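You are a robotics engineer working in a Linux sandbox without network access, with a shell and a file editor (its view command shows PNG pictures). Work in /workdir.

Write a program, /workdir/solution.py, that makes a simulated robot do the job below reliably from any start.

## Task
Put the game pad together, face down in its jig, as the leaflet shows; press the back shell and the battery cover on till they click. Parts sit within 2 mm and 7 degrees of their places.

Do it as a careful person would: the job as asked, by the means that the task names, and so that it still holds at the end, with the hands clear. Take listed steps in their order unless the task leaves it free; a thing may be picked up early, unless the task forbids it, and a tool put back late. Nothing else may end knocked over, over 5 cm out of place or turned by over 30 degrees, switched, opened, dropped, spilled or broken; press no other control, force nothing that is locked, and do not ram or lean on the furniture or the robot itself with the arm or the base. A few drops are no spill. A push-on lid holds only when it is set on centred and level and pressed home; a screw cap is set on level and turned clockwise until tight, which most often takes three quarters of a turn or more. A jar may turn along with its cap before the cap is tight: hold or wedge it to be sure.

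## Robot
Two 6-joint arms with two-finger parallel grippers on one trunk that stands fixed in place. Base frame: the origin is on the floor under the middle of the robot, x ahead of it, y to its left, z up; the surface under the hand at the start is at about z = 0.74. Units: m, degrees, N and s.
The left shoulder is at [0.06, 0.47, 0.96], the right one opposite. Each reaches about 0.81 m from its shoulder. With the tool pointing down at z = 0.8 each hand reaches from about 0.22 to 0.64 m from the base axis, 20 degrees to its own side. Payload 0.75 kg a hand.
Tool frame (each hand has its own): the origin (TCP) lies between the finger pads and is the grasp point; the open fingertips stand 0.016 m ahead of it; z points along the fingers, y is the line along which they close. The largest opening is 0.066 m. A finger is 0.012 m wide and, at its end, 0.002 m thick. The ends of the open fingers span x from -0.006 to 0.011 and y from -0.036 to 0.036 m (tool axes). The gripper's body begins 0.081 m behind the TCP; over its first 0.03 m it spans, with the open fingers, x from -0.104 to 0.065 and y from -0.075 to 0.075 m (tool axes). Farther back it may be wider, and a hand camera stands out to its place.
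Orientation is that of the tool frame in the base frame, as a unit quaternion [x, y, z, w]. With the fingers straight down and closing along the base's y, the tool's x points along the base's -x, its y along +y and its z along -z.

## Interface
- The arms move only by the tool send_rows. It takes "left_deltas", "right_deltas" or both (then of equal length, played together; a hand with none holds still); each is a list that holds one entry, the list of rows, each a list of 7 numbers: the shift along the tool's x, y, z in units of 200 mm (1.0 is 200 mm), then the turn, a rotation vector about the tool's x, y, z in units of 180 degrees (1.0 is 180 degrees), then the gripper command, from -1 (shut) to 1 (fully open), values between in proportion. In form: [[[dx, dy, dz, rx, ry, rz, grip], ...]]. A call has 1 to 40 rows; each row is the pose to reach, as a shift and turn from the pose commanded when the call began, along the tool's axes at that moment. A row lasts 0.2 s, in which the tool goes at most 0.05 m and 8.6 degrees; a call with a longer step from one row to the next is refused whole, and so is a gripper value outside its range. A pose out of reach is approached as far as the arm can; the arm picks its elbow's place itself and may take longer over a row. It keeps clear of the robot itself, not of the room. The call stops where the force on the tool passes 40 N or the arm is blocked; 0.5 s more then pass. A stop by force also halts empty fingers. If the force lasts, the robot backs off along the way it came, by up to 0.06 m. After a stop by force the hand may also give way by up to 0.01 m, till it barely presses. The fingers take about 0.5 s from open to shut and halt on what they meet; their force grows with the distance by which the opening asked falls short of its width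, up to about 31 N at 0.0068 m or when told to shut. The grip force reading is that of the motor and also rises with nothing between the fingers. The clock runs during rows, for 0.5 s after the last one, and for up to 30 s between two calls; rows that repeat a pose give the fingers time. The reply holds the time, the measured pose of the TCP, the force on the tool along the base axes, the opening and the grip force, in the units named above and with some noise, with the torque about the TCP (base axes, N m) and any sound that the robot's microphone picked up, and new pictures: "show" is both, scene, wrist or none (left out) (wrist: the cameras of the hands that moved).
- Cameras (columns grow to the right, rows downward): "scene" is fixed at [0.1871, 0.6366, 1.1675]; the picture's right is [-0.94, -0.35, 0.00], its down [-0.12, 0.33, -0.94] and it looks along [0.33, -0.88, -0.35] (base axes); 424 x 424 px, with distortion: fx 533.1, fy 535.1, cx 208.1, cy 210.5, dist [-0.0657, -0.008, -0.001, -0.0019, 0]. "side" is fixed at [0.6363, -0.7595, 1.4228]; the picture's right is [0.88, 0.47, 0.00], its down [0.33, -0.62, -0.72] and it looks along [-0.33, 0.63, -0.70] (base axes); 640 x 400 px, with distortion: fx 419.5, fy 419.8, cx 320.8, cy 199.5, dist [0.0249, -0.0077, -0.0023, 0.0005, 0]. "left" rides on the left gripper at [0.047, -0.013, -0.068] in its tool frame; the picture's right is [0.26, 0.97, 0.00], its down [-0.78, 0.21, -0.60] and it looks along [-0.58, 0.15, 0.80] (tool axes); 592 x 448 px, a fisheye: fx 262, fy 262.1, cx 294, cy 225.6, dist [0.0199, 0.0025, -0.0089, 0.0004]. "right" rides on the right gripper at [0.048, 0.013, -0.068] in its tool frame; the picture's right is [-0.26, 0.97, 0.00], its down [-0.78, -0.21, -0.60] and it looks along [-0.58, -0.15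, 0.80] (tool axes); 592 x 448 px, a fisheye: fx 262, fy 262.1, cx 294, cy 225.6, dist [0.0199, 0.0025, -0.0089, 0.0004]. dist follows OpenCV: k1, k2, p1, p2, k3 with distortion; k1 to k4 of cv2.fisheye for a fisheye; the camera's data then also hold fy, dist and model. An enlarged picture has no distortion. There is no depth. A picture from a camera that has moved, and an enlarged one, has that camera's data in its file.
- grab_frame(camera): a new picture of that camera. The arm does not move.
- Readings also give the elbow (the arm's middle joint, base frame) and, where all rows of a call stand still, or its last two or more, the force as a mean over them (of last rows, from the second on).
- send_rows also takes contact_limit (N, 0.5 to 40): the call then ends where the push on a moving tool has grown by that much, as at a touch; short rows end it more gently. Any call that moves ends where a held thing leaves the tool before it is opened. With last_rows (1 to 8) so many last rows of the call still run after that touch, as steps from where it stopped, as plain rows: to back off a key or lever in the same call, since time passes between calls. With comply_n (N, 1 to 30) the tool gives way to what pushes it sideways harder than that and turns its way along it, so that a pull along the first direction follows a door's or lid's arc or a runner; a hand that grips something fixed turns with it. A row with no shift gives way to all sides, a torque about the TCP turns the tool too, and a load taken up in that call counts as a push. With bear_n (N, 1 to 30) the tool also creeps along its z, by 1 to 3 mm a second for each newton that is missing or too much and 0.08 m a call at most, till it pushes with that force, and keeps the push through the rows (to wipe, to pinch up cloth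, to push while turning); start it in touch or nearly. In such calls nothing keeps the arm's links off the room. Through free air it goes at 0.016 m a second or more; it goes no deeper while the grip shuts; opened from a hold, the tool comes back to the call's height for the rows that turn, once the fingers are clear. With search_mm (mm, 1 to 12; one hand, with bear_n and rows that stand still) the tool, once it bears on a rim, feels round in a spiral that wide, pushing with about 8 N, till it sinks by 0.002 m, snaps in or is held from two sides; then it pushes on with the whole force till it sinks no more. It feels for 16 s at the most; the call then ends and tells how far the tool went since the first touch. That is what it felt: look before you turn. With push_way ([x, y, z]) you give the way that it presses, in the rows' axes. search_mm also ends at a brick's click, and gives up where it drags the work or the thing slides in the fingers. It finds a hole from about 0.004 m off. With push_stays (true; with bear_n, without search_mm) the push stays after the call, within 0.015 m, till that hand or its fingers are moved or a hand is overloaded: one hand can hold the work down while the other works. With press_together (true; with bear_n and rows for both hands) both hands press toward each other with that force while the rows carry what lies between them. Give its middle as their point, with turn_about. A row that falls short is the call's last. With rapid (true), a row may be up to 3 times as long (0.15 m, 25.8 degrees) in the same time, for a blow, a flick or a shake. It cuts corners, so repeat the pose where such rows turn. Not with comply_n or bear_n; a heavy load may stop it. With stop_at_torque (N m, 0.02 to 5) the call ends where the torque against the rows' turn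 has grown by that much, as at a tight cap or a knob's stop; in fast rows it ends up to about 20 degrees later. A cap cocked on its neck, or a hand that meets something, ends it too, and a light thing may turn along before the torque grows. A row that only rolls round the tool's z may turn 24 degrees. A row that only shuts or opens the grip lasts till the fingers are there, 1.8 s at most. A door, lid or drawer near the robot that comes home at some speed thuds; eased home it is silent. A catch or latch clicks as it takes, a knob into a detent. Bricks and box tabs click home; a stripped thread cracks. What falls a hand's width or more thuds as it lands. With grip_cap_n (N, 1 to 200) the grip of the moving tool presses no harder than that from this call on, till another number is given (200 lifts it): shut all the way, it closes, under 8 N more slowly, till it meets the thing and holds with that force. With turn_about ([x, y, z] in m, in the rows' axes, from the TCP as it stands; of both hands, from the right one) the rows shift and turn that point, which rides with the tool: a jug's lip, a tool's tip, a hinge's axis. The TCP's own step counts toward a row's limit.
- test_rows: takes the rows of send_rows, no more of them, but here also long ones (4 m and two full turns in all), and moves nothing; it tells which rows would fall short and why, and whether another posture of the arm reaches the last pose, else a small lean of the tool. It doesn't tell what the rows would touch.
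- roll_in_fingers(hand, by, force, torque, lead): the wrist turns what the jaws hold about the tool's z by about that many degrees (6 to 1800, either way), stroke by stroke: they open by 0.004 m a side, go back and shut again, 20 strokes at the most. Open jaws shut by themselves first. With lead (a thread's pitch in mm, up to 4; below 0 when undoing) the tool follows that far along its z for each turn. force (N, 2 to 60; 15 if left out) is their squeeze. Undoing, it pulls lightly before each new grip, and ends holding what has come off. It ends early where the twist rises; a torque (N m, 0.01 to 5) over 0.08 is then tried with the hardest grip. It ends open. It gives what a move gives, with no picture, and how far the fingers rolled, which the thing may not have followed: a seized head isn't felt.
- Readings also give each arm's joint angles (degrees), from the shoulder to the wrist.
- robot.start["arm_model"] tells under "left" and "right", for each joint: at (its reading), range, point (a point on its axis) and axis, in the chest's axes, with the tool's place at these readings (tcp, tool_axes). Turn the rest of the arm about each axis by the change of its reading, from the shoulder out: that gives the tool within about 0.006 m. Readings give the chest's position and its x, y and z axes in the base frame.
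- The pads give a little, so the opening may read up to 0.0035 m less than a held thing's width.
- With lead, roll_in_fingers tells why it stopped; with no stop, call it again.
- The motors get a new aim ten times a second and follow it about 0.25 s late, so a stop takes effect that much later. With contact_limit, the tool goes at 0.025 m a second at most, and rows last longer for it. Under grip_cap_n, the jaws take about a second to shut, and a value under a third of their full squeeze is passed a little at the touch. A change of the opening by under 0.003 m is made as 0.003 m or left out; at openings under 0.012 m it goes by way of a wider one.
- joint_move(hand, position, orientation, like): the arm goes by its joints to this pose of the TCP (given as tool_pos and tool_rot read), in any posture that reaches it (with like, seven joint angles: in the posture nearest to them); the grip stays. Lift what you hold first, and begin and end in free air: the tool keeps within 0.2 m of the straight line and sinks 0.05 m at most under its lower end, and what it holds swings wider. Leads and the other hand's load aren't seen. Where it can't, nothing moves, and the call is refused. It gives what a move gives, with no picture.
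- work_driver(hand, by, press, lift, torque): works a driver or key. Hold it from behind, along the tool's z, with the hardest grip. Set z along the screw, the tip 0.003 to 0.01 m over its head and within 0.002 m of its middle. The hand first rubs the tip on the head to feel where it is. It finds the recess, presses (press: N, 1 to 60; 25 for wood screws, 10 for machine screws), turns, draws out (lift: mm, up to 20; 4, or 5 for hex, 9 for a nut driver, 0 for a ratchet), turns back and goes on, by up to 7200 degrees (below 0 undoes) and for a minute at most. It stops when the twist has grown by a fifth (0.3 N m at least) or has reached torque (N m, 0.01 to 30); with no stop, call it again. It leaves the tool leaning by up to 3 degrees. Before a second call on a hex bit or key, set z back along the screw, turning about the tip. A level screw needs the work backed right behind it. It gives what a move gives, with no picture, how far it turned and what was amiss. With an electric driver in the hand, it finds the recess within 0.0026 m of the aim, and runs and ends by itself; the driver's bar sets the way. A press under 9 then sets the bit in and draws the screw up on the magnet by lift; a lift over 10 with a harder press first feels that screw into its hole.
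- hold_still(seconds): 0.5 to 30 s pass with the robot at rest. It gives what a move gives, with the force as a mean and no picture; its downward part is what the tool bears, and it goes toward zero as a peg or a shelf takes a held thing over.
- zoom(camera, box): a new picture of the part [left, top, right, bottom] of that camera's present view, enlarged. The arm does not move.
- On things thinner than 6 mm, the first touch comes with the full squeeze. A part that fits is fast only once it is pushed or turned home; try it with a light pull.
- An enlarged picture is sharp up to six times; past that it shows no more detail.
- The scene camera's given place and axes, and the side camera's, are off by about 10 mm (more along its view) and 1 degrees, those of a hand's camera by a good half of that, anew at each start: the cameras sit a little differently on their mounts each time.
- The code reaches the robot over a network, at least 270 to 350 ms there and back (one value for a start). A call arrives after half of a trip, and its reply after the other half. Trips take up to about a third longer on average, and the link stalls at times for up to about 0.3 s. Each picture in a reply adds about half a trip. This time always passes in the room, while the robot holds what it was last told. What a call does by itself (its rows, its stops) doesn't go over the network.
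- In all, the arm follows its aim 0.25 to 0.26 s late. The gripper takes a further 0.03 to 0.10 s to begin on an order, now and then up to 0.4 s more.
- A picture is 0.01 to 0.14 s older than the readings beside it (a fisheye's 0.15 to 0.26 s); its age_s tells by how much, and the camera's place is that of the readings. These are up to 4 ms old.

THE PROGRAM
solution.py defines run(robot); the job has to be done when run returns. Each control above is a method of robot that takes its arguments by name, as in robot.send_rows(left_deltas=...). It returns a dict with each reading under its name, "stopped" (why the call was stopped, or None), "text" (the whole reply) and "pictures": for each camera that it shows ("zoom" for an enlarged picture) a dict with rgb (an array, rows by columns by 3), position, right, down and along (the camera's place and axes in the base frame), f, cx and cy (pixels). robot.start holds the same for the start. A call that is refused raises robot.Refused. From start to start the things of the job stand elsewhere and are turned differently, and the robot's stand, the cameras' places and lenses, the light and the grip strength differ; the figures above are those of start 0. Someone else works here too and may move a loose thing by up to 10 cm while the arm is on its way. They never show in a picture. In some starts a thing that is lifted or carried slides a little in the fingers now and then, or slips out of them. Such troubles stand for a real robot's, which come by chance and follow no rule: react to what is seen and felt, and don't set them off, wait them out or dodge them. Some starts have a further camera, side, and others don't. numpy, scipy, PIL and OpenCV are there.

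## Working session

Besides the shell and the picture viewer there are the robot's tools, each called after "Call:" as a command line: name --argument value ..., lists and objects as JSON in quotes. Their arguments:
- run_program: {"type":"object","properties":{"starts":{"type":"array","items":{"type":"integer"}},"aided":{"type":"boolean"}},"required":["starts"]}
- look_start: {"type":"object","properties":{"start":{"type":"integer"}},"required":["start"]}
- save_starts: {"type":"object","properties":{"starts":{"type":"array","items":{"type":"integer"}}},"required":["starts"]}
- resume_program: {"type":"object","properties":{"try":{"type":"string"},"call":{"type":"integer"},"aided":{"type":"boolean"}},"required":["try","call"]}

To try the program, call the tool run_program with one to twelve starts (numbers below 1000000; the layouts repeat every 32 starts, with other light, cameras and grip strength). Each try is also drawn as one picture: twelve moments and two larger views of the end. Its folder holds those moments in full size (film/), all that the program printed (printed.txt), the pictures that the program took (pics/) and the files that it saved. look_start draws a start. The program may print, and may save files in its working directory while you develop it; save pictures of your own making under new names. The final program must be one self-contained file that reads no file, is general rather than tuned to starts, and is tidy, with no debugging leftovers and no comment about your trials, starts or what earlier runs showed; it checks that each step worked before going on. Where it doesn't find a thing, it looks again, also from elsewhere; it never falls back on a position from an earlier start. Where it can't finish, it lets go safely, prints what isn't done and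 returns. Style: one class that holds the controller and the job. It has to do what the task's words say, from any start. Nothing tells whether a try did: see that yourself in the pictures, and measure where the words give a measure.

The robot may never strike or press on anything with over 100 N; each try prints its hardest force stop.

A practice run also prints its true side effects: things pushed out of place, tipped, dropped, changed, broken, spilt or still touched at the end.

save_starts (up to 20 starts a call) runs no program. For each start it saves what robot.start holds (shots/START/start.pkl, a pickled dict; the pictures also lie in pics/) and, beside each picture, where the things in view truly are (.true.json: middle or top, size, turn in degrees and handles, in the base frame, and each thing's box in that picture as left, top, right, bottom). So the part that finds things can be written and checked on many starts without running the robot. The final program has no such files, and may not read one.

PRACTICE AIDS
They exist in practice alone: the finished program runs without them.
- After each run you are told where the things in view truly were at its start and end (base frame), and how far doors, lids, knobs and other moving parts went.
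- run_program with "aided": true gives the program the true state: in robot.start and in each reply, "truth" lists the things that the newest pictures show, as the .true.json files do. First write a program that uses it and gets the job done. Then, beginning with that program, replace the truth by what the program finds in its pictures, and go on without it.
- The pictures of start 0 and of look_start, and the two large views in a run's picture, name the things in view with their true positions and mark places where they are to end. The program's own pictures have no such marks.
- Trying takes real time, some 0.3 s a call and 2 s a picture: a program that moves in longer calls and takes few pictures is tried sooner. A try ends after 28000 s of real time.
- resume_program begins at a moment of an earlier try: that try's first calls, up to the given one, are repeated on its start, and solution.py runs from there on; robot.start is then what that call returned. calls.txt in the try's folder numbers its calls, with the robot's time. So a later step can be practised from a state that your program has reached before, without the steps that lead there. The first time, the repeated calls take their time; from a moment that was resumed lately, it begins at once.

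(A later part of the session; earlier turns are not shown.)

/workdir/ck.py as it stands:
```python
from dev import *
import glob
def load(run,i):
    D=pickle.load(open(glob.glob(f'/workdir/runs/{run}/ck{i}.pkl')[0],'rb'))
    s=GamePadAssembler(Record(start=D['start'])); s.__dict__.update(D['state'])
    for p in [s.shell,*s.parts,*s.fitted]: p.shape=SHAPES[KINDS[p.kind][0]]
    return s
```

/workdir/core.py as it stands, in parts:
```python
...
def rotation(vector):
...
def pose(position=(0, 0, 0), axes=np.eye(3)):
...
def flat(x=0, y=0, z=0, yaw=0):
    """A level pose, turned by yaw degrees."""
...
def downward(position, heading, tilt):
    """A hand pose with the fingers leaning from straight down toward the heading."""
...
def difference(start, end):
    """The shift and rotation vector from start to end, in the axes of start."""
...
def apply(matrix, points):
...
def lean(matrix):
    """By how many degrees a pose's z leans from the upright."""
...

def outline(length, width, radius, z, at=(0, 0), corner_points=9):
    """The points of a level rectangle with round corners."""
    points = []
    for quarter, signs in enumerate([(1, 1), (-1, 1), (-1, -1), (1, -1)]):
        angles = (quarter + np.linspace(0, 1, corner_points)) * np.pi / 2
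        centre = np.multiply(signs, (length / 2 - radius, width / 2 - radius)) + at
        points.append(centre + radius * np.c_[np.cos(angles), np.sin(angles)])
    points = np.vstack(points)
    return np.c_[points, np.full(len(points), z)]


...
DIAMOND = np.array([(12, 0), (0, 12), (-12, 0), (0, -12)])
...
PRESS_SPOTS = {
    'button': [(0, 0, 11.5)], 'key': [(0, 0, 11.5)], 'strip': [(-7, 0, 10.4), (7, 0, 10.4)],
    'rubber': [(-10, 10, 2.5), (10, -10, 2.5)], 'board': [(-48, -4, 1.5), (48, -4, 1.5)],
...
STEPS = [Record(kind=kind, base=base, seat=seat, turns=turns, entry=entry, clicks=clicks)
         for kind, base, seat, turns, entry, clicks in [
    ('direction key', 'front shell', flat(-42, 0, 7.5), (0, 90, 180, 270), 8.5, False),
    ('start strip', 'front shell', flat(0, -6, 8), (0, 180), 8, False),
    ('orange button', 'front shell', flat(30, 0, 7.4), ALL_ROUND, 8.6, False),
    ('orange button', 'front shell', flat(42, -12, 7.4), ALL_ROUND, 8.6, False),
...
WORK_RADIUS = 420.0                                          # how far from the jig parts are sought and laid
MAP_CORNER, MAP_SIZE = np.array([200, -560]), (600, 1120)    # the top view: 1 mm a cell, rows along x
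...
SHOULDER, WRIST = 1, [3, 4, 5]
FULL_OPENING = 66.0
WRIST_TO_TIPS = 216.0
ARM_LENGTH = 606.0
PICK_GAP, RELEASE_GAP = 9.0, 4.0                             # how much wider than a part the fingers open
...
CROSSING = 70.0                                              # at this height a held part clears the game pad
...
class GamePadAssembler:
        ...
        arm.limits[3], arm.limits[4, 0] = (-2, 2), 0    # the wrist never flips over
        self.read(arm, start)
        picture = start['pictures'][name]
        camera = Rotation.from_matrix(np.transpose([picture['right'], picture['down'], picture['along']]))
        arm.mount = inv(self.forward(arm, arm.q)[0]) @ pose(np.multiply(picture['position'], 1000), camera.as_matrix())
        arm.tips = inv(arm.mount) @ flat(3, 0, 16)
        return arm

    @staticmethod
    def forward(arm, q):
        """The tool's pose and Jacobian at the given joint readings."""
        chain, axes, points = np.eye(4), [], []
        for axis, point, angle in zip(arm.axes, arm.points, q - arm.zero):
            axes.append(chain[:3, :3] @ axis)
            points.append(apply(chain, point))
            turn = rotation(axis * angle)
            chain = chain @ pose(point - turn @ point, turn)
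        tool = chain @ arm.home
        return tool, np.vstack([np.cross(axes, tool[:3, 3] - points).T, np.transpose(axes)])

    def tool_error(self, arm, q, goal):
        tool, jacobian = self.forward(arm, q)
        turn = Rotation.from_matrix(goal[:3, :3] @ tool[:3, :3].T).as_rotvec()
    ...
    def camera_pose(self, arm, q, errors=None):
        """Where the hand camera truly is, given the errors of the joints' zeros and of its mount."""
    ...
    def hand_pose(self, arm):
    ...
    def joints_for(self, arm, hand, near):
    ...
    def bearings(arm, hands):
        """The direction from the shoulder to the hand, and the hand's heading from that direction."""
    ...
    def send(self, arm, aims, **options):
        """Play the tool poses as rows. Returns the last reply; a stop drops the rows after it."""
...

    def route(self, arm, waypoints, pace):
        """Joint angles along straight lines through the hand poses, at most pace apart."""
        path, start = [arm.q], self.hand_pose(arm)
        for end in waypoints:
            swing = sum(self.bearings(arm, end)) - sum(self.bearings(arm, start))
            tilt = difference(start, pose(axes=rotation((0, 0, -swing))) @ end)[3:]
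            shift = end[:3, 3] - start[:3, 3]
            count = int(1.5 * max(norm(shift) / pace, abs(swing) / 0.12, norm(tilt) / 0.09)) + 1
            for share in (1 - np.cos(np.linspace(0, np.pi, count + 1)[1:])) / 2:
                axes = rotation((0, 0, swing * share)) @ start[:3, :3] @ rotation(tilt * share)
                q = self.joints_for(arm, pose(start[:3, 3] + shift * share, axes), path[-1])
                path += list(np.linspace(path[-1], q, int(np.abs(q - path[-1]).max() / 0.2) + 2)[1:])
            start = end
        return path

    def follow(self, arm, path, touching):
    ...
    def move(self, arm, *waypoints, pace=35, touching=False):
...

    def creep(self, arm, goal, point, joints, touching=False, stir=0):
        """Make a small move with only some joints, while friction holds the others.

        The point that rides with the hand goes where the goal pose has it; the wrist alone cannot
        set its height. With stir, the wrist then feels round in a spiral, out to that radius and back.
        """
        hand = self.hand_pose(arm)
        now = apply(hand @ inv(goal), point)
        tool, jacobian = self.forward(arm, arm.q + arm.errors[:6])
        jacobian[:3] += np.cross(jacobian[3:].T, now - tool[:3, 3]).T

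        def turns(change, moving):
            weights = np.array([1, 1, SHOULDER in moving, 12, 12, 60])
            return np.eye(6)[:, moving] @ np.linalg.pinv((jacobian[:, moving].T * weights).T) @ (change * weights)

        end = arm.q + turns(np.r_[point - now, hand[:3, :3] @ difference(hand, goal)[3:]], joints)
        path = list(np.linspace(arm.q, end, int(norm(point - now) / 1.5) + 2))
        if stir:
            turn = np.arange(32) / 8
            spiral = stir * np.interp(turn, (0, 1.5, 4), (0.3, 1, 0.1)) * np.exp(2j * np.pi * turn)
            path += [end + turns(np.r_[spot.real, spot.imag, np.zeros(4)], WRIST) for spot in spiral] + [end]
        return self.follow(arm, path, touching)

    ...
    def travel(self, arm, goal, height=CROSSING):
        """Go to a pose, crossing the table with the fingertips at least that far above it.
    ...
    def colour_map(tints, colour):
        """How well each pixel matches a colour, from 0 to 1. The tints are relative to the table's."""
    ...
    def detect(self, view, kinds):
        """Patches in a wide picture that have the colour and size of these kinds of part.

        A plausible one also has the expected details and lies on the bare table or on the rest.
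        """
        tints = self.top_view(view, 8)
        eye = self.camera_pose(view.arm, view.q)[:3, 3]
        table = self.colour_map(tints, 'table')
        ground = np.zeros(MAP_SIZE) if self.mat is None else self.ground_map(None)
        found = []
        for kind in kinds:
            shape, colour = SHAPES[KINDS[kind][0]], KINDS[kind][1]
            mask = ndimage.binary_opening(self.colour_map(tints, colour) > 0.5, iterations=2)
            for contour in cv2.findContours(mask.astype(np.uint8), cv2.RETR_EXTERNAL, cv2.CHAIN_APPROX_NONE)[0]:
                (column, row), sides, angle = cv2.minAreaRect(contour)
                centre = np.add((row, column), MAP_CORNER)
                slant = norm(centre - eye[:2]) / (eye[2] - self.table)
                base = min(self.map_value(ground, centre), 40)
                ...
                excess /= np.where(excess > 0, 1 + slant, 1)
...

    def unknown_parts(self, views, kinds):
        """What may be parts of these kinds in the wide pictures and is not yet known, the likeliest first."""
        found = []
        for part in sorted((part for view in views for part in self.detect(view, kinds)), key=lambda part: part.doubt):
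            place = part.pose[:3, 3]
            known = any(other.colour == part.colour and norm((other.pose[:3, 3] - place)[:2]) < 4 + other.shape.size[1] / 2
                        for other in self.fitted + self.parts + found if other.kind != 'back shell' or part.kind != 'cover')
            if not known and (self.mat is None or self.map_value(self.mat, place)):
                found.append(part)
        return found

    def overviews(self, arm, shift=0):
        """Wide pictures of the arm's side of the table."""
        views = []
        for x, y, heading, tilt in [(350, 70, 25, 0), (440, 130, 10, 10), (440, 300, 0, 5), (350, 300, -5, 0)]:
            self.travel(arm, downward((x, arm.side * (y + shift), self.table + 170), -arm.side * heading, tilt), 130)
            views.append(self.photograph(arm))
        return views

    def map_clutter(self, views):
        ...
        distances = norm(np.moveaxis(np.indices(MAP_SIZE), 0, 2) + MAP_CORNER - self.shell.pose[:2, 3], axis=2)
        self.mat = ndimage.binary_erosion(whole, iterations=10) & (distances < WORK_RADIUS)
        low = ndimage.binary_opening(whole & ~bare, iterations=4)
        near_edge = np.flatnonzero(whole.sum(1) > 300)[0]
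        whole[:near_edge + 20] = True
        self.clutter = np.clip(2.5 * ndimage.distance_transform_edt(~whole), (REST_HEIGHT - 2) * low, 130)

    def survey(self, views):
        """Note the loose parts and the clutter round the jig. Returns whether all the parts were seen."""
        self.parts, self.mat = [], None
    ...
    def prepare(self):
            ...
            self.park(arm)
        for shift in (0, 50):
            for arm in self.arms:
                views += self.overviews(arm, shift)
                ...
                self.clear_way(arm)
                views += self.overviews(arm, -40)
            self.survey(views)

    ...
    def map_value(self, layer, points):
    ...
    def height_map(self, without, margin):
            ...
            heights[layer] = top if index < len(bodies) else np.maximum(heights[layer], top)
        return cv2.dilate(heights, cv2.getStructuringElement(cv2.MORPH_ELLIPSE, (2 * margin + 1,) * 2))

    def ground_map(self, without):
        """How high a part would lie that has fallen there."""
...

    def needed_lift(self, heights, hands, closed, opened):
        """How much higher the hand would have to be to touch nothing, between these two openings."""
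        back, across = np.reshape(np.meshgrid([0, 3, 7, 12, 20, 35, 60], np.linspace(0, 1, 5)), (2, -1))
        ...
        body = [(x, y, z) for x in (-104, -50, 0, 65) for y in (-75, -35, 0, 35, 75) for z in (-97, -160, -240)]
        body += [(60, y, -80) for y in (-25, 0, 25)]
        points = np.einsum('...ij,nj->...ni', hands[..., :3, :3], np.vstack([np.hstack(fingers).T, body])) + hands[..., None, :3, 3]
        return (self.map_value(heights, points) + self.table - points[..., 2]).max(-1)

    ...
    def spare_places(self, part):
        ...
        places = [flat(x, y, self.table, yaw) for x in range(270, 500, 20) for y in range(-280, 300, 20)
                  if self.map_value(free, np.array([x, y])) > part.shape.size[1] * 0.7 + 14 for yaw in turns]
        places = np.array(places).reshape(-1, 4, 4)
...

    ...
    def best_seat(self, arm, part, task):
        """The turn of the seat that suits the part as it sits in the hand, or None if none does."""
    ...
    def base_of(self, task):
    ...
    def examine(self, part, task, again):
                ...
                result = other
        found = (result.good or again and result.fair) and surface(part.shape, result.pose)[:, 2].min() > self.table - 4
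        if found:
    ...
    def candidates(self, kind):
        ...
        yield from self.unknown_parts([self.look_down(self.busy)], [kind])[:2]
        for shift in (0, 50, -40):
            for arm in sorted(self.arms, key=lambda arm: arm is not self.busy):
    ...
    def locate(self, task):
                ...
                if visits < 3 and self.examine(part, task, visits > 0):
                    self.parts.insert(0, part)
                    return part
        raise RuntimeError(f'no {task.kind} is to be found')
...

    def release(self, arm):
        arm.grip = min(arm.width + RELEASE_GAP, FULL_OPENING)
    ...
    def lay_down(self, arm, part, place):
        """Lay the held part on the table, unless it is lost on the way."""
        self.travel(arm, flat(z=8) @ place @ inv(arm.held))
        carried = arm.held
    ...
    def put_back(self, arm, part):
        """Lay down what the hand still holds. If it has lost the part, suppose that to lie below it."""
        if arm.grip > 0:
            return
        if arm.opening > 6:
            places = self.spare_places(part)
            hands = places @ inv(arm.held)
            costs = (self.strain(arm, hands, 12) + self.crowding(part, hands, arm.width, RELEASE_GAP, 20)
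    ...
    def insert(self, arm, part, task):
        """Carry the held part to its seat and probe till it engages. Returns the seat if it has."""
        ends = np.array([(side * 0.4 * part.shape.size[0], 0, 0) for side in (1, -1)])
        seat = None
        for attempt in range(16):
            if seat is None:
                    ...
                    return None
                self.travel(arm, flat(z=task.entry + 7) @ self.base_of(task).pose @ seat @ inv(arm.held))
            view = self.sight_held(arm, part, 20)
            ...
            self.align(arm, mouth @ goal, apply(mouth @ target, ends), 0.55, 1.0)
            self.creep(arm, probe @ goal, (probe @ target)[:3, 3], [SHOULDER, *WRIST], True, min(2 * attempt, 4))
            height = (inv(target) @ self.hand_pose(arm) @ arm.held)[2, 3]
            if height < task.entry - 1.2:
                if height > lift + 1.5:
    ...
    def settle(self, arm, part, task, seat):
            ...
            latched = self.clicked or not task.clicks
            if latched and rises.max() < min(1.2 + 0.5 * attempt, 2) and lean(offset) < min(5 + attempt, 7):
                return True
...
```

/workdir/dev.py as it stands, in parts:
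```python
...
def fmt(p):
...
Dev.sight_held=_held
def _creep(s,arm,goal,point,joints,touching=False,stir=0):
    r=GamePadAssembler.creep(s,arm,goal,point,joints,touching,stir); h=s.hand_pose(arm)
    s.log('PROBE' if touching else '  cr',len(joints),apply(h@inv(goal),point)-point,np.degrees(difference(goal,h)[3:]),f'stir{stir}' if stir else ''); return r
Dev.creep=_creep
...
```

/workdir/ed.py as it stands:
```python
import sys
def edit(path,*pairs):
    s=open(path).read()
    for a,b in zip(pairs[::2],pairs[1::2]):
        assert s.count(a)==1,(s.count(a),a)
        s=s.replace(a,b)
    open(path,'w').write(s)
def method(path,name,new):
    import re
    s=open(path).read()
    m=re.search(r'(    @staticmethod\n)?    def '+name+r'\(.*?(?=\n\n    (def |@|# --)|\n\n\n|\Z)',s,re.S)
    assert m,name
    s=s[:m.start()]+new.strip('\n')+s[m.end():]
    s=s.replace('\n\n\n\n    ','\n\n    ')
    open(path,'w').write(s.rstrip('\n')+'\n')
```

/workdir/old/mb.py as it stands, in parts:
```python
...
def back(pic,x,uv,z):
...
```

```bash
cd /workdir && for r in runs/027* runs/028*; do sed -n '/===== 4/,/===== 5/p' $r/log.txt | grep -q PRESS && { echo $r; sed -n '/===== 4/,/===== 5/p' $r/log.txt | grep -E "BEST_SEAT|SEATING|PROBE|HELD|PLAN" | tail -n +3| cut -c1-120 | head -12; }; done | head -90
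```

```text
runs/027_start0
 362.2 HELD True 12.0 chg [-0.04 -0.04  0.11 -0.19 -0.08 -0.15] [-71.1 -131.5 13.9 y45.9 t0.5]
 362.2 BEST_SEAT [42.0 12.0 7.4 y-45.0 t0.0]
 368.9 HELD True 12.0 chg [ 0.18  0.   -0.2   0.16  0.32  0.02] [41.5 11.1 23.5 y-45.4 t0.4]
 374.2 PROBE 4 [0.79 0.74 2.15] [-0.14  0.3   0.22] 
 376.2 HELD True 12.0 chg [ 0.06  0.03 -0.1   0.19  0.01  0.23] [42.7 11.7 21.5 y-45.3 t0.2]
 386.3 PROBE 4 [-0.37 -0.17 -0.58] [ 0.04  0.01 -0.05] stir2
 388.4 HELD True 12.0 chg [-0.34 -0.08  0.47 -0.01 -0.64  0.07] [41.8 13.0 9.2 y-45.1 t0.5]
 393.4 SEATING True [-0.43 -0.14  1.7   3.89  4.83  0.07]
 403.9 PROBE 4 [-0.33 -0.2   0.84] [ 0.15  0.45 -0.03] 
 407.4 SEATING True [ 0.34 -0.5   0.36  0.15 -0.14 -0.45]
runs/027_start14
 386.6 HELD True 11.9 chg [ 0.42  0.08  0.5   1.3   0.39 -1.25] [147.9 -103.6 15.6 y45.6 t1.7]
 386.6 BEST_SEAT [42.0 12.0 7.4 y60.0 t0.0]
 391.5 HELD True 11.9 chg [ 0.07 -0.07 -0.13  0.29  0.23  0.08] [44.0 12.9 25.7 y59.5 t0.4]
 398.8 PROBE 4 [-0.2   0.1   0.89] [0.34 0.22 0.  ] 
 401.0 HELD True 11.9 chg [-0.26  0.27  0.72 -0.25  2.65  0.62] [42.8 14.0 14.5 y59.8 t2.3]
 406.4 SEATING True [-0.15 -0.38  1.41 -1.91 -3.88 -0.15]
 414.7 PROBE 4 [-0.03 -0.43  2.16] [-0.04 -0.17  0.31] 
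 418.1 SEATING True [-0.46  0.01  0.09 -0.11 -0.84 -0.27]
runs/027_start2
 410.6 HELD True 11.8 chg [-1.3  -0.15  0.84 -0.98 -0.33 -0.11] [-77.9 -78.1 14.7 y45.0 t0.8]
 410.6 BEST_SEAT [42.0 12.0 7.4 y75.0 t0.0]
 416.2 HELD True 11.8 chg [ 0.7   0.17 -1.08 -0.37  0.7   0.35] [44.2 10.2 22.0 y75.1 t1.4]
 423.8 PROBE 4 [ 0.52 -0.3   2.29] [-0.08  0.87 -0.13] 
 425.8 HELD True 11.8 chg [ 0.1   0.   -0.17 -0.14 -0.16  0.18] [41.2 13.2 22.7 y75.1 t0.3]
 440.1 PROBE 4 [-0.64 -0.62 -2.44] [-0.31  0.18  0.18] stir2
 442.0 HELD True 11.8 chg [-0.52 -0.02  0.8   0.06 -0.42 -0.52] [41.5 12.4 9.3 y75.2 t0.6]
 447.0 SEATING True [-0.01 -0.21  1.52  3.31 -3.74 -0.05]
 457.2 PROBE 4 [0.   0.45 2.21] [-0.29 -0.25  0.02] 
 460.8 SEATING True [-0.4  -0.15  0.14  0.66 -0.44 -0.06]
runs/027_start3
 469.1 HELD True 11.8 chg [-0.32 -0.04  0.58  0.41  2.55  0.29] [14.7 -174.2 14.1 y44.7 t2.5]
 469.1 BEST_SEAT [42.0 12.0 7.4 y45.0 t0.0]
 474.3 HELD True 11.8 chg [ 0.38 -0.05 -0.54 -0.82 -2.38  0.51] [44.7 9.8 22.1 y44.8 t2.2]
 481.4 PROBE 4 [0.54 0.28 1.72] [ 0.17 -0.37 -0.  ] 
 483.6 HELD True 11.8 chg [-0.23 -0.04  0.38  0.22 -0.29  0.25] [40.7 12.4 10.7 y44.8 t0.4]
 488.7 SEATING True [-0.04  0.06  1.49  3.44 -2.75 -0.08]
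 498.3 PROBE 4 [0.31 0.45 2.23] [0.48 0.24 0.04] 
 501.9 SEATING True [-0.25  0.17  1.7   6.66 -0.93 -0.12]
 509.8 PROBE 4 [0.25 1.13 1.96] [-0.24 -0.25 -0.09] 
 513.3 SEATING True [-0.4   0.19  1.68  6.72 -0.18 -0.03]
runs/027_start44
 378.4 HELD True 11.8 chg [ 0.   -0.07  0.37  1.14 -0.15 -0.7 ] [234.1 -142.7 15.6 y2.0 t1.9]
 378.4 BEST_SEAT [42.0 12.0 7.4 y15.0 t0.0]
 383.7 HELD True 11.8 chg [ 0.17 -0.18 -0.33 -1.92  1.45  1.13] [42.6 8.0 20.9 y14.3 t3.1]
 394.8 PROBE 4 [ 0.29 -0.01 -0.65] [ 0.1   0.17 -0.  ] 
 397.1 HELD True 11.8 chg [-0.02  0.23 -0.01  1.72 -1.35  0.19] [41.9 12.3 9.8 y14.2 t2.1]
 402.1 SEATING True [ 0.31  0.    1.4   4.11 -0.56 -0.41]
 413.1 PROBE 4 [0.88 0.68 2.  ] [-0.01 -0.34  0.09] 
 416.6 SEATING True [-0.05 -0.2   1.88  4.82  0.32 -0.76]
 424.6 PROBE 4 [ 0.15 -0.29  1.86] [ 0.37 -0.03 -0.07] 
 428.2 SEATING True [-0.31 -0.16  1.7   4.61  0.84 -0.07]
runs/027_start7
 349.3 HELD True 11.9 chg [-0.18 -0.02 -0.15  0.31  0.08 -0.26] [183.7 -140.2 15.4 y44.8 t1.3]
 349.3 BEST_SEAT [42.0 12.0 7.4 y120.0 t0.0]
 355.3 HELD True 11.9 chg [ 0.32 -0.01 -0.36 -0.09  0.18  0.09] [43.0 11.7 24.2 y120.1 t0.3]
 360.8 PROBE 4 [ 0.35  0.3  -0.18] [-0.32 -0.2  -0.03] 
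 362.6 HELD True 11.9 chg [-0.17  0.01  0.23  0.13 -0.28  0.52] [42.3 12.4 10.8 y119.4 t0.4]
 367.5 SEATING True [ 0.04 -0.16  1.57 -2.57 -4.18 -0.43]
 376.6 PROBE 4 [0.2  0.71 2.48] [ 0.    0.07 -0.06] 
 380.1 SEATING True [-0.   -0.14  1.89 -1.7  -5.41 -0.57]
 387.8 PROBE 4 [1.15 0.6  1.93] [ 0.12 -0.4   0.01] 
 391.3 SEATING True [ 0.03  0.23  1.63 -0.17 -4.43 -0.5 ]
runs/028_start3
 815.4 HELD True 11.8 chg [-0.29  0.08  0.31  0.1  -0.3   0.05] [13.7 -172.8 15.0 y42.6 t0.6]
 815.4 BEST_SEAT [42.0 12.0 7.4 y30.0 t0.0]
 820.2 HELD True 11.8 chg [ 0.18 -0.01 -0.22 -0.05  0.25  0.37] [43.6 11.3 22.4 y29.8 t0.7]
 827.6 PROBE 4 [ 0.09  0.48 -0.38] [-0.4   0.17 -0.05] 
 829.6 HELD True 11.8 chg [-0.33 -0.04  0.48  0.02 -0.57  0.11] [41.4 12.8 9.7 y30.0 t0.5]
 834.6 SEATING True [ 0.18 -0.17  1.28  3.37 -1.98 -0.15]
 844.9 PROBE 4 [0.   0.42 2.05] [ 0.06 -0.02 -0.12] 
 848.4 SEATING True [-0.08 -0.17  1.31  3.93 -0.97 -0.2 ]
runs/028_start34
 401.2 HELD True 12.1 chg [-0.02 -0.1   0.26 -0.41 -0.04 -0.74] [74.2 -186.2 15.0 y43.7 t0.6]
 401.2 BEST_SEAT [42.0 12.0 7.4 y120.0 t0.0]
 408.6 HELD True 12.1 chg [ 0.52  0.09 -0.7   0.14  0.2   0.09] [43.8 11.1 23.1 y119.9 t0.4]
 415.2 PROBE 4 [ 0.11 -0.01 -0.91] [ 0.36  0.05 -0.42] 
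 417.0 HELD True 12.1 chg [-0.54 -0.04  0.75 -0.51 -0.64 -0.38] [41.6 12.7 9.7 y120.7 t0.7]
 421.9 SEATING True [ 0.09 -0.22  1.89  0.05 -6.21 -0.25]
 431.5 PROBE 4 [ 0.67 -0.03  2.37] [-0.02  0.13 -0.08] 
 434.9 SEATING True [ 0.06  0.13  2.02  0.83 -7.29 -0.56]
 443.0 PROBE 4 [-0.15 -0.11  1.89] [-0.01 -0.   -0.03] 
 446.5 SEATING True [ 0.14  0.35  1.94  2.86 -7.87 -0.49]
 454.5 PROBE 4 [0.08 0.18 2.05] [-0.1  -0.05 -0.04] 
 458.0 SEATING True [ 0.14  0.46  1.87  2.84 -7.34 -0.44]
runs/028_start47
 370.9 HELD True 12.0 chg [ 0.39 -0.06  0.16  0.11 -0.04 -0.11] [-65.0 -68.4 15.8 y0.4 t0.8]
 370.9 BEST_SEAT [42.0 12.0 7.4 y-75.0 t0.0]
 377.4 HELD True 12.0 chg [ 0.35  0.06 -0.64  0.24  0.13  0.22] [41.9 12.2 23.1 y-75.4 t0.1]
```

```bash
cd /workdir && for r in 14 4 41 47; do sed -n '/===== 10/,/===== 11/p' runs/028_start$r/log.txt | grep -E "HELD|PROBE|PLAN|SEATING" | cut -c1-130 | tail -n +3 | head -19; echo; done
```

```text
 763.9 HELD True 24.3 chg [ 0.18 -0.07 -0.03 -0.14  0.2  -0.23] [-153.9 -84.1 13.8 y158.9 t0.4]
 768.3 HELD True 24.3 chg [ 0.19 -0.06 -0.17  0.12 -0.41 -0.07] [-0.7 -0.7 44.0 y179.7 t0.5]
 773.5 PROBE 4 [ 0.26 -1.19  3.1 ] [ 0.06 -0.98  0.22] 
 775.4 HELD True 24.3 chg [ 0.02 -0.   -0.03 -0.06  0.03 -0.06] [-0.1 1.1 42.5 y-179.9 t0.2]
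 788.8 PROBE 4 [ 0.71 -1.99  2.62] [ 0.21 -0.22 -0.25] stir2
 790.9 HELD True 24.3 chg [-0.1  -0.03 -0.22 -0.18 -1.74  0.19] [0.2 0.0 40.7 y-179.9 t1.7]
 809.8 PROBE 4 [-0.32 -2.37  1.19] [-0.04 -0.34  0.04] stir4
 811.8 HELD True 24.3 chg [-0.55  0.05 -0.4   0.11 -5.6  -0.15] [3.3 0.7 35.6 y-179.4 t5.9]
 814.5 HELD True 24.3 chg [ 0.09 -0.08 -0.12  0.   -0.06 -0.  ] [1.5 0.9 42.5 y-179.7 t5.8]
 828.2 PROBE 4 [ 0.28 -1.41  1.4 ] [ 0.01 -0.08  0.16] stir4
 830.1 HELD True 24.3 chg [-0.54  0.04 -0.3   0.19 -5.59 -0.12] [2.6 0.7 35.7 y179.9 t5.9]
 832.8 HELD True 24.3 chg [ 0.08 -0.05 -0.06  0.19 -0.09  0.02] [2.5 1.0 45.9 y-180.0 t6.0]
 848.5 PROBE 4 [-0.56 -1.04  1.17] [ 0.21 -0.15  0.02] stir4
 850.4 HELD True 24.3 chg [-0.36  0.06 -0.48 -0.1  -5.59  0.1 ] [1.9 0.6 35.7 y-179.9 t5.9]
 853.1 HELD True 24.3 chg [ 0.1  -0.07  0.    0.5   0.43 -0.04] [0.7 0.8 44.0 y-179.8 t5.3]
 875.2 PROBE 4 [ 0.11 -1.24  1.46] [-0.1   0.12  0.08] stir4
 877.0 HELD True 24.3 chg [-0.32  0.05 -0.36  0.14 -5.67  0.  ] [2.2 0.5 35.6 y-179.9 t5.9]
 879.6 HELD True 24.3 chg [ 0.1  -0.04 -0.08  0.62  0.59 -0.12] [1.0 1.4 44.4 y-179.7 t5.2]
 894.1 PROBE 4 [ 0.34  0.09 -0.01] [ 0.18  0.09 -0.11] stir4

1104.2 HELD True 24.1 chg [-0.06  0.02 -0.23  0.35  0.4  -0.02] [-54.5 -93.1 15.5 y133.9 t0.1]
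1110.1 HELD True 24.1 chg [ 0.08 -0.16  0.06 -0.57 -0.63  0.16] [-0.5 -0.6 44.7 y-179.7 t0.7]
1117.2 PROBE 4 [1.57 0.74 3.34] [-0.06 -0.56  0.16] 
1119.0 HELD True 24.1 chg [ 0.17  0.15 -0.46  0.5   0.5  -0.01] [1.2 -0.5 41.6 y179.9 t0.6]
1139.6 PROBE 4 [-0.22  1.57  2.91] [ 0.24  0.22 -0.18] stir2
1141.4 HELD True 24.1 chg [-0.29  0.02 -0.35 -0.11 -3.96 -0.06] [-0.6 -1.5 42.7 y-179.5 t4.2]
1155.4 PROBE 4 [-0.38  2.86  1.44] [-0.25 -0.51  0.12] stir4
1155.4 HELD True 24.1 chg [-0.6   0.02 -0.37  0.27 -5.57 -0.11] [-4.2 -0.2 35.7 y180.0 t6.3]
1158.2 HELD True 24.1 chg [ 0.12 -0.04 -0.17 -0.12 -0.02  0.08] [0.1 -0.7 43.4 y179.8 t5.7]
1177.2 PROBE 4 [0.61 2.03 1.57] [-0.26 -0.3  -0.05] stir4
1179.0 HELD True 24.1 chg [-0.44  0.03 -0.32  0.36 -5.45  0.07] [-2.7 0.2 36.0 y-179.9 t6.0]
1181.8 HELD True 24.1 chg [ 0.1   0.01 -0.27 -0.32 -0.1   0.1 ] [-1.7 1.6 46.4 y179.9 t6.1]
1195.3 PROBE 4 [ 0.85 -0.21  0.55] [-0.07  0.03  0.12] stir4
1195.3 HELD True 24.1 chg [-0.22  0.02 -0.41  0.24 -3.3  -0.03] [-0.5 0.7 35.2 y180.0 t3.5]
1198.0 HELD True 24.1 chg [ 0.13 -0.06  0.   -0.13 -0.58 -0.05] [0.0 -0.8 39.8 y180.0 t4.0]
1216.0 PROBE 4 [ 0.73 -0.54  0.65] [-0.13  0.37  0.02] stir4
1216.0 HELD True 24.1 chg [-0.78 -0.05  0.27  1.01 -0.28  0.33] [-0.4 0.9 34.8 y179.7 t0.9]
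1221.5 SEATING True [-0.27  0.01  1.14 -0.43  1.4   0.22]
1231.3 PROBE 4 [0.2  0.81 1.74] [ 0.16 -0.37 -0.23] 

 770.9 HELD True 24.2 chg [ 0.13 -0.02  0.13  0.08  0.26 -0.01] [-244.3 -96.5 13.0 y52.1 t0.5]
 775.9 HELD True 24.2 chg [ 0.03  0.03 -0.01  0.34 -0.05  0.04] [-87.2 -90.4 6.9 y44.9 t0.4]
 783.4 PLAN battery [390.0 40.0 740.0 y-45.0 t0.0] right c2.1 w41 l4.5 tilt25 off [0. 3.] 
 794.8 PLAN battery [389.8 40.6 741.2 y-44.9 t0.2] right c2.1 w41 l4.5 tilt25 off [0. 3.] 
 806.9 HELD True 40.1 chg [ 0.58  0.04 -0.18  0.13  0.34 -0.22] [-88.5 -90.9 15.9 y44.9 t0.4]
 811.9 HELD True 40.1 chg [ 0.16  0.12 -0.09 -0.64 -0.12 -0.11] [1.4 -0.4 43.9 y0.2 t0.5]
 819.3 PROBE 4 [1.23 0.41 3.43] [-0.98 -0.37 -0.04] 
 821.2 HELD True 40.1 chg [ 0.03  0.02 -0.05 -0.03  0.22 -0.05] [1.3 0.1 40.3 y0.1 t0.6]
 832.8 PROBE 4 [3.27 0.7  2.95] [-0.63 -0.11 -0.02] stir2
 834.9 HELD True 40.1 chg [-0.1  -0.07 -0.03 -0.15 -0.91 -0.06] [0.1 0.1 41.3 y0.3 t0.7]
 848.5 PROBE 4 [3.14 0.62 2.5 ] [-0.29 -1.11  0.28] stir4
 850.6 HELD True 40.1 chg [-0.26  0.   -0.26 -0.26 -2.71  0.19] [-0.8 0.1 43.6 y0.0 t2.5]
 866.6 PROBE 4 [2.4  0.85 2.11] [ 0.13 -0.34 -0.28] stir4
 868.7 HELD True 40.1 chg [-0.35  0.01 -0.63 -0.4  -4.19  0.27] [-0.6 1.3 43.5 y0.0 t4.2]
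 884.5 PROBE 4 [2.47 0.77 2.67] [-0.18 -0.47  0.09] stir4
 886.6 HELD True 40.1 chg [-0.12 -0.05 -0.31  0.23 -1.79  0.03] [-0.9 -0.3 43.1 y0.1 t1.5]
 904.1 PROBE 4 [0.3  0.54 0.3 ] [-0.03  0.11 -0.09] stir4
 904.1 HELD True 40.1 chg [-0.64 -0.    0.35  0.89  2.24  0.34] [-1.1 1.1 34.3 y-0.3 t2.5]
 910.3 SEATING True [-0.49  0.49  0.44 -2.77 -0.7  -0.44]

 800.5 HELD True 24.2 chg [ 0.98  0.03  0.4   0.16 -0.48  0.47] [-23.9 -121.4 14.4 y120.3 t0.6]
 806.5 HELD True 24.2 chg [ 0.44 -0.    0.18  0.38  0.48 -0.11] [-0.1 0.1 44.1 y-179.7 t0.4]
 815.5 PROBE 4 [2.03 1.18 4.09] [ 0.76 -0.1   0.07] 
 817.4 HELD True 24.2 chg [-0.02 -0.02  0.1   0.32  0.03  0.03] [-0.2 0.2 42.1 y180.0 t0.4]
 829.3 PROBE 4 [1.9  0.1  3.18] [ 0.74 -0.   -0.14] stir2
 831.4 HELD True 24.2 chg [-0.01 -0.04 -0.31  1.08  0.19 -0.1 ] [0.3 0.8 43.2 y-179.9 t1.2]
 846.4 PROBE 4 [0.15 0.03 1.15] [ 0.86  0.33 -0.19] stir4
 848.3 HELD True 24.2 chg [-0.24  0.11 -0.74 -0.68 -5.36  0.27] [-1.8 0.8 36.2 y179.8 t5.3]
 851.0 HELD True 24.2 chg [ 0.08 -0.07 -0.   -0.18 -0.1  -0.  ] [-1.0 0.1 42.2 y179.7 t5.3]
 868.5 PROBE 4 [0.28 1.55 2.34] [-0.11 -0.1  -0.  ] stir4
 870.5 HELD True 24.2 chg [-0.12 -0.02 -0.48  0.02 -2.95 -0.18] [-1.0 -0.3 42.3 y-179.7 t2.8]
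 886.9 PROBE 4 [ 0.54  0.37 -0.63] [0.18 0.03 0.13] stir4
 886.9 HELD True 24.2 chg [ 0.12  0.08 -0.32 -0.13  0.07 -0.07] [-0.4 0.6 33.7 y179.9 t0.2]
 891.8 SEATING True [-0.05 -0.03  1.13 -0.01 -0.55 -0.01]
 903.3 PROBE 4 [0.72 1.1  2.24] [ 0.09 -0.1  -0.03] 
 906.9 SEATING True [ 0.36  0.05  0.35  2.11 -1.43  0.5 ]
```

```bash
cd /workdir && sed -n '/===== 4/,/===== 5/p' runs/028_start41/log.txt | grep -E "EXAM|UNKNOWN" | cut -c1-200;  sed -n '/===== 5/,/===== 6/p' runs/028_start45/log.txt | grep -E "EXAM|UNKNOWN" | cut -c1-200; python - <<'E'
from ed import *
edit('core.py',
'''    def route(self, arm, waypoints, pace):
        """Joint angles along straight lines through the hand poses, at most pace apart."""
        path, start = [arm.q], self.hand_pose(arm)
        for end in waypoints:
            swing = sum(self.bearings(arm, end)) - sum(self.bearings(arm, start))
            tilt = difference(start, pose(axes=rotation((0, 0, -swing))) @ end)[3:]
            shift = end[:3, 3] - start[:3, 3]
            count = int(1.5 * max(norm(shift) / pace, abs(swing) / 0.12, norm(tilt) / 0.09)) + 1
            for share in (1 - np.cos(np.linspace(0, np.pi, count + 1)[1:])) / 2:
                axes = rotation((0, 0, swing * share)) @ start[:3, :3] @ rotation(tilt * share)
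                q = self.joints_for(arm, pose(start[:3, 3] + shift * share, axes), path[-1])
                path += list(np.linspace(path[-1], q, int(np.abs(q - path[-1]).max() / 0.2) + 2)[1:])
            start = end
        return path
''','''    def line(self, arm, start, end, pace):
        """Hand poses along a straight line, at most pace apart and closer toward its ends."""
        swing = sum(self.bearings(arm, end)) - sum(self.bearings(arm, start))
        tilt = difference(start, pose(axes=rotation((0, 0, -swing))) @ end)[3:]
        shift = end[:3, 3] - start[:3, 3]
        count = int(1.5 * max(norm(shift) / pace, abs(swing) / 0.12, norm(tilt) / 0.09)) + 1
        return np.array([pose(start[:3, 3] + shift * share,
                              rotation((0, 0, swing * share)) @ start[:3, :3] @ rotation(tilt * share))
                         for share in (1 - np.cos(np.linspace(0, np.pi, count + 1)[1:])) / 2])

    def route(self, arm, waypoints, pace):
        """Joint angles along straight lines through the hand poses."""
        path = [arm.q]
        for start, end in zip([self.hand_pose(arm), *waypoints], waypoints):
            for hand in self.line(arm, start, end, pace):
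                q = self.joints_for(arm, hand, path[-1])
                path += list(np.linspace(path[-1], q, int(np.abs(q - path[-1]).max() / 0.2) + 2)[1:])
        return path
''',
"def creep(self, arm, goal, point, joints, touching=False, stir=0):","def creep(self, arm, goal, point, joints, touching=False, stir=0, drift=(0, 0)):",
'''        set its height. With stir, the wrist then feels round in a spiral, out to that radius and back.
''','''        set its height. With stir, the wrist then feels round in a spiral, out to that radius and
        back, and makes up for the drift that the soft arm shows when it presses on something.
''',
"* np.exp(2j * np.pi * turn)\n","* np.exp(2j * np.pi * turn) - complex(*drift)\n",
"for spot in spiral] + [end]","for spot in spiral]",
'''        seat = None
        for attempt in range(16):''','''        seat, drift = None, np.zeros(2)
        for attempt in range(10):''',
"self.travel(arm, flat(z=task.entry + 7) @ self.base_of(task).pose @ seat @ inv(arm.held))","self.carry(arm, part, flat(z=task.entry + 7) @ self.base_of(task).pose @ seat @ inv(arm.held))",
"self.travel(arm, flat(z=8) @ place @ inv(arm.held))","self.carry(arm, part, flat(z=8) @ place @ inv(arm.held))",
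'''True, min(2 * attempt, 4))
            height = (inv(target) @ self.hand_pose(arm) @ arm.held)[2, 3]
''','''True, min(2.5 * attempt, 4), drift)
            *aside, height = (self.hand_pose(arm) @ arm.held - target)[:3, 3]
            drift = np.clip(drift + np.multiply(aside, 0.7 if attempt else 1.3), -4, 4)
''',
'''    def release(self, arm):''','''    def carry(self, arm, part, goal):
        """Take the held part to a hand pose, low over what lies between, so that it would not fall far."""
        here = self.hand_pose(arm)
        hands = np.array([here, *self.line(arm, here, goal, 22)])
        ground = cv2.dilate(self.ground_map(part).clip(6).astype(np.float32), disc(20))
        grid = np.mgrid[-0.5:0.5:7j, -0.5:0.5:3j, 0:1:2j].reshape(3, -1).T * part.shape.size
        lifts = self.needed_lift(ground, hands, arm.width, arm.width, apply(arm.held, grid))
        heights = np.minimum(hands[:, 2, 3] + lifts + 12, self.table + CROSSING)
        hands[:, 2, 3] = ndimage.uniform_filter1d(ndimage.maximum_filter1d(heights, 3), 3)
        try:
            self.move(arm, *hands, goal)
        except Unreachable:
            self.travel(arm, goal)

    def release(self, arm):''',
'''    def needed_lift(self, heights, hands, closed, opened):
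        """How much higher the hand would have to be to touch nothing, between these two openings."""''',
'''    def needed_lift(self, heights, hands, closed, opened, load=()):
        """How much higher the hand and the points of its load would have to be to touch nothing, between two openings."""''',
'''        body += [(60, y, -80) for y in (-25, 0, 25)]
''','''        body += [(60, y, -80) for y in (-25, 0, 25)] + list(load)
''',
"cv2.dilate(heights, cv2.getStructuringElement(cv2.MORPH_ELLIPSE, (2 * margin + 1,) * 2))","cv2.dilate(heights, disc(margin))",
'''def outline(length''','''def disc(radius):
    return cv2.getStructuringElement(cv2.MORPH_ELLIPSE, (2 * radius + 1,) * 2)


def outline(length''',
'''        self.mat = ndimage.binary_erosion(whole, iterations=10) & (distances < WORK_RADIUS)
        low = ndimage.binary_opening(whole & ~bare, iterations=4)
        near_edge = np.flatnonzero(whole.sum(1) > 300)[0]
        whole[:near_edge + 20] = True
''','''        low = ndimage.binary_opening(whole & ~bare, iterations=4)
        near_edge = np.flatnonzero(whole.sum(1) > 300)[0]
        whole[:near_edge + 20] = whole[near_edge + 20]
        self.mat = ndimage.binary_erosion(whole, iterations=10) & (distances < WORK_RADIUS)
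        self.mat[:near_edge] = False
        whole[:near_edge + 20] = True
''',
'''        ground = np.zeros(MAP_SIZE) if self.mat is None else self.ground_map(None)
''','''        ground, on_table = (np.zeros(MAP_SIZE), True) if self.mat is None else (self.ground_map(None), self.mat.any(1)[:, None])
''',
"mask = ndimage.binary_opening(self.colour_map(tints, colour) > 0.5, iterations=2)","mask = ndimage.binary_opening((self.colour_map(tints, colour) > 0.5) & on_table, iterations=2)",
'''    def overviews(self, arm, shift=0):
        """Wide pictures of the arm's side of the table."""
        views = []
        for x, y, heading, tilt in [(350, 70, 25, 0), (440, 130, 10, 10), (440, 300, 0, 5), (350, 300, -5, 0)]:
            self.travel(arm, downward((x, arm.side * (y + shift), self.table + 170), -arm.side * heading, tilt), 130)
''','''    def overviews(self, arm, shift):
        """Wide pictures of the arm's side of the table, from places that are shifted forward and outward."""
        views = []
        for x, y, heading, tilt in [(350, 70, 25, 0), (440, 130, 10, 10), (440, 300, 0, 5), (350, 300, -5, 0)]:
            place = (x + shift[0], arm.side * (y + shift[1]), self.table + 170)
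            self.travel(arm, downward(place, -arm.side * heading, tilt), 130)
''',
'''        for shift in (0, 50):
''','''        for shift in VIEW_SHIFTS:
''',
"views += self.overviews(arm, -40)","views += self.overviews(arm, VIEW_SHIFTS[1])",
"for shift in (0, 50, -40):","for shift in VIEW_SHIFTS:",
"FULL_OPENING = 66.0\n","FULL_OPENING = 66.0\nVIEW_SHIFTS = [(0, 0), (-55, -35), (35, 55)]                 # for each round of wide pictures\n",
"(result.good or again and result.fair)","(result.good or again and part.plausible and result.fair)",
'''                    self.parts.insert(0, part)
''','''                    self.parts = [part] + [other for other in self.parts if not self.same(part, other)]
''',
'''            place = part.pose[:3, 3]
            known = any(other.colour == part.colour and norm((other.pose[:3, 3] - place)[:2]) < 4 + other.shape.size[1] / 2
                        for other in self.fitted + self.parts + found if other.kind != 'back shell' or part.kind != 'cover')
            if not known and (self.mat is None or self.map_value(self.mat, place)):
''','''            known = any(self.same(part, other) for other in self.fitted + self.parts + found)
            if not known and (self.mat is None or self.map_value(self.mat, part.pose[:3, 3])):
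''',
'''    def unknown_parts(self''','''    @staticmethod
    def same(part, other):
        """Whether two records stand for one thing."""
        return (other.colour == part.colour and (part.kind, other.kind) != ('cover', 'back shell')
                and norm((other.pose - part.pose)[:2, 3]) < 4 + other.shape.size[1] / 2)

    def unknown_parts(self''',
'''        if arm.grip > 0:
            return
        if arm.opening > 6:
''','''        if arm.grip > 0:
            return
        self.send(arm, [arm.aim] * 4)
        if arm.opening > 6:
''',
"'button': [(0, 0, 11.5)], 'key': [(0, 0, 11.5)],","'button': [(x, y, 11.5) for x, y in DIAMOND / 4], 'key': [(x, y, 11.5) for x, y in DIAMOND / 2],\n   ",
"rises.max() < min(1.2 + 0.5 * attempt, 2) and lean(offset) < min(5 + attempt, 7):","rises.max() < 1.3 + 0.3 * attempt and lean(offset) < 5 + 0.7 * attempt:",
"> part.shape.size[1] * 0.7 + 14 for","> part.shape.size[1] * 0.7 + 20 for",
)
edit('dev.py','def _creep(s,arm,goal,point,joints,touching=False,stir=0):','def _creep(s,arm,goal,point,joints,touching=False,stir=0,drift=(0,0)):','joints,touching,stir); h=','joints,touching,stir,drift); h=',"f'stir{stir}' if stir","f'stir{stir} {np.array(drift)}' if stir")
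E
grep -n "PRESS_SPOTS = " -A7 core.py; python - <<'E'
from ck import *
for run,i in (('028_start33',2),('028_start3',9),('028_start4',11),('028_start4',8)):
    s=load(run,i); task=STEPS[i]; part=[p for p in s.parts if p.kind==task.kind][0]
    plan=s.plan(part,task); arm=plan.arm; hand=flat(z=15)@part.pose@plan.grip.hand
    s.follow=lambda arm,path,t: setattr(arm,'q',path[-1]) or print(len(path),[int((s.camera_pose(arm,q)@arm.tips@getattr(arm,'held',np.eye(4)))[2,3]-s.table) for q in path])
    s.travel(arm,hand); arm.held=inv(plan.grip.hand); arm.width=plan.grip.width
    goal=flat(z=8)@plan.spare@inv(arm.held) if plan.spare is not None else flat(z=task.entry+7)@s.base_of(task).pose@s.best_seat(arm,part,task)@inv(arm.held)
    print(run,task.kind,fmt(hand),fmt(goal)); s.carry(arm,part,goal)
E
python t10.py 028_start43 028_start33 028_start3 028_start8
```

```text
 348.7 EXAMINE False [330.7 -29.7 740.0 y-45.0 t0.0]
 355.5 UNKNOWN_PARTS cream bu[308 152 740]4.7 cream bu[558   8 740]4.9 cream bu[ 416 -282  740]5.0 cream bu[318 255 740]5.2 cream bu[ 524 -283  754]5.3 cream bu[ 424 -340  740]5.3 cream bu[328 288 740
 361.6 EXAMINE False [308.2 151.7 740.0 y-33.7 t0.0]
 371.4 EXAMINE False [557.7 8.1 740.0 y-16.7 t0.0]
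 392.1 UNKNOWN_PARTS cream bu[ 294 -122  740]0.3 cream bu[ 402 -101  752]1.3 cream bu[539 -77 740]4.6 cream bu[396 113 740]4.7 cream bu[ 299 -331  740]4.7 cream bu[583  17 740]4.7 cream bu[563 -44 752
 406.0 EXAMINE True [293.8 -119.7 740.4 y-44.5 t0.5]
 397.3 EXAMINE False [554.7 -128.5 740.4 y-45.0 t0.0]
 405.4 UNKNOWN_PARTS cream bu[ 605 -178  740]1.1 cream bu[413  62 740]4.7 cream bu[ 530 -304  754]5.2 cream bu[432  99 740]5.2 cream bu[443 154 740]5.4 cream bu[386 158 740]5.6 cream bu[ 532 -315  780
 411.3 EXAMINE True [603.8 -177.3 741.8 y-44.8 t0.4]
219:PRESS_SPOTS = {
220-    'button': [(x, y, 11.5) for x, y in DIAMOND / 4], 'key': [(x, y, 11.5) for x, y in DIAMOND / 2],
221-    'strip': [(-7, 0, 10.4), (7, 0, 10.4)],
222-    'rubber': [(-10, 10, 2.5), (10, -10, 2.5)], 'board': [(-48, -4, 1.5), (48, -4, 1.5)],
223-    'back shell': [(0, 0, 13.9), (-50, 0, 13.7), (50, 0, 13.7)], 'battery': [(-10, 0, 9), (10, 0, 9)],
224-    'cover': [(0, 0, 11.9), (-14, 0, 11.9), (14, 0, 11.9)],
225-}
226-
16 [39, 51, 64, 64, 64, 64, 64, 64, 64, 64, 64, 64, 64, 64, 41, 19]
028_start33 orange button [420.9 -304.9 765.2 y150.0 t155.0] [571.8 -130.9 773.2 y-165.2 t155.0]
19 [15, 18, 20, 23, 25, 27, 28, 30, 29, 30, 31, 33, 36, 38, 40, 40, 40, 40, 23]
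25 [43, 55, 67, 67, 67, 67, 67, 67, 67, 67, 67, 67, 66, 66, 66, 66, 66, 66, 66, 66, 66, 66, 54, 30, 19]
028_start3 back shell [525.3 -279.6 763.2 y-176.1 t160.0] [525.5 -110.0 778.7 y-90.0 t160.0]
33 [15, 18, 18, 18, 18, 18, 20, 23, 27, 31, 34, 38, 39, 40, 40, 40, 40, 40, 40, 40, 40, 40, 40, 40, 40, 39, 39, 39, 39, 39, 39, 40, 30]
25 [182, 182, 181, 179, 175, 171, 165, 158, 151, 143, 134, 126, 117, 108, 100, 93, 86, 81, 76, 73, 71, 70, 58, 35, 23]
028_start4 cover [573.1 -8.4 762.5 y135.0 t140.0] [393.5 -40.9 755.5 y165.0 t140.0]
19 [15, 20, 29, 41, 50, 53, 53, 53, 53, 53, 53, 53, 53, 53, 50, 41, 29, 20, 8]
28 [192, 192, 191, 189, 185, 180, 174, 167, 159, 150, 141, 136, 131, 126, 121, 117, 112, 108, 103, 95, 88, 82, 77, 73, 71, 70, 50, 30]
028_start4 board [521.8 196.5 769.0 y91.7 t140.0] [476.3 -28.8 775.5 y90.9 t140.0]
19 [28, 25, 25, 25, 25, 28, 33, 38, 39, 39, 40, 41, 41, 41, 41, 41, 41, 41, 34]
028_start43 12 [] 3
028_start33 13 [('cream', 376, -89, 741), ('cream', 400, -207, 741), ('direc', 462, 2, 741), ('start', 573, -269, 741), ('batte', 481, -77, 741), ('cover', 580, -357, 741), ('cream', 492, 203, 741)] 3
028_start3 13 [('cream', 376, -89, 741), ('cream', 400, -207, 741), ('direc', 462, 2, 741), ('start', 573, -269, 741), ('batte', 481, -77, 741), ('cover', 580, -357, 741), ('cream', 492, 203, 741)] 3
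028_start8 12 [] 3
```

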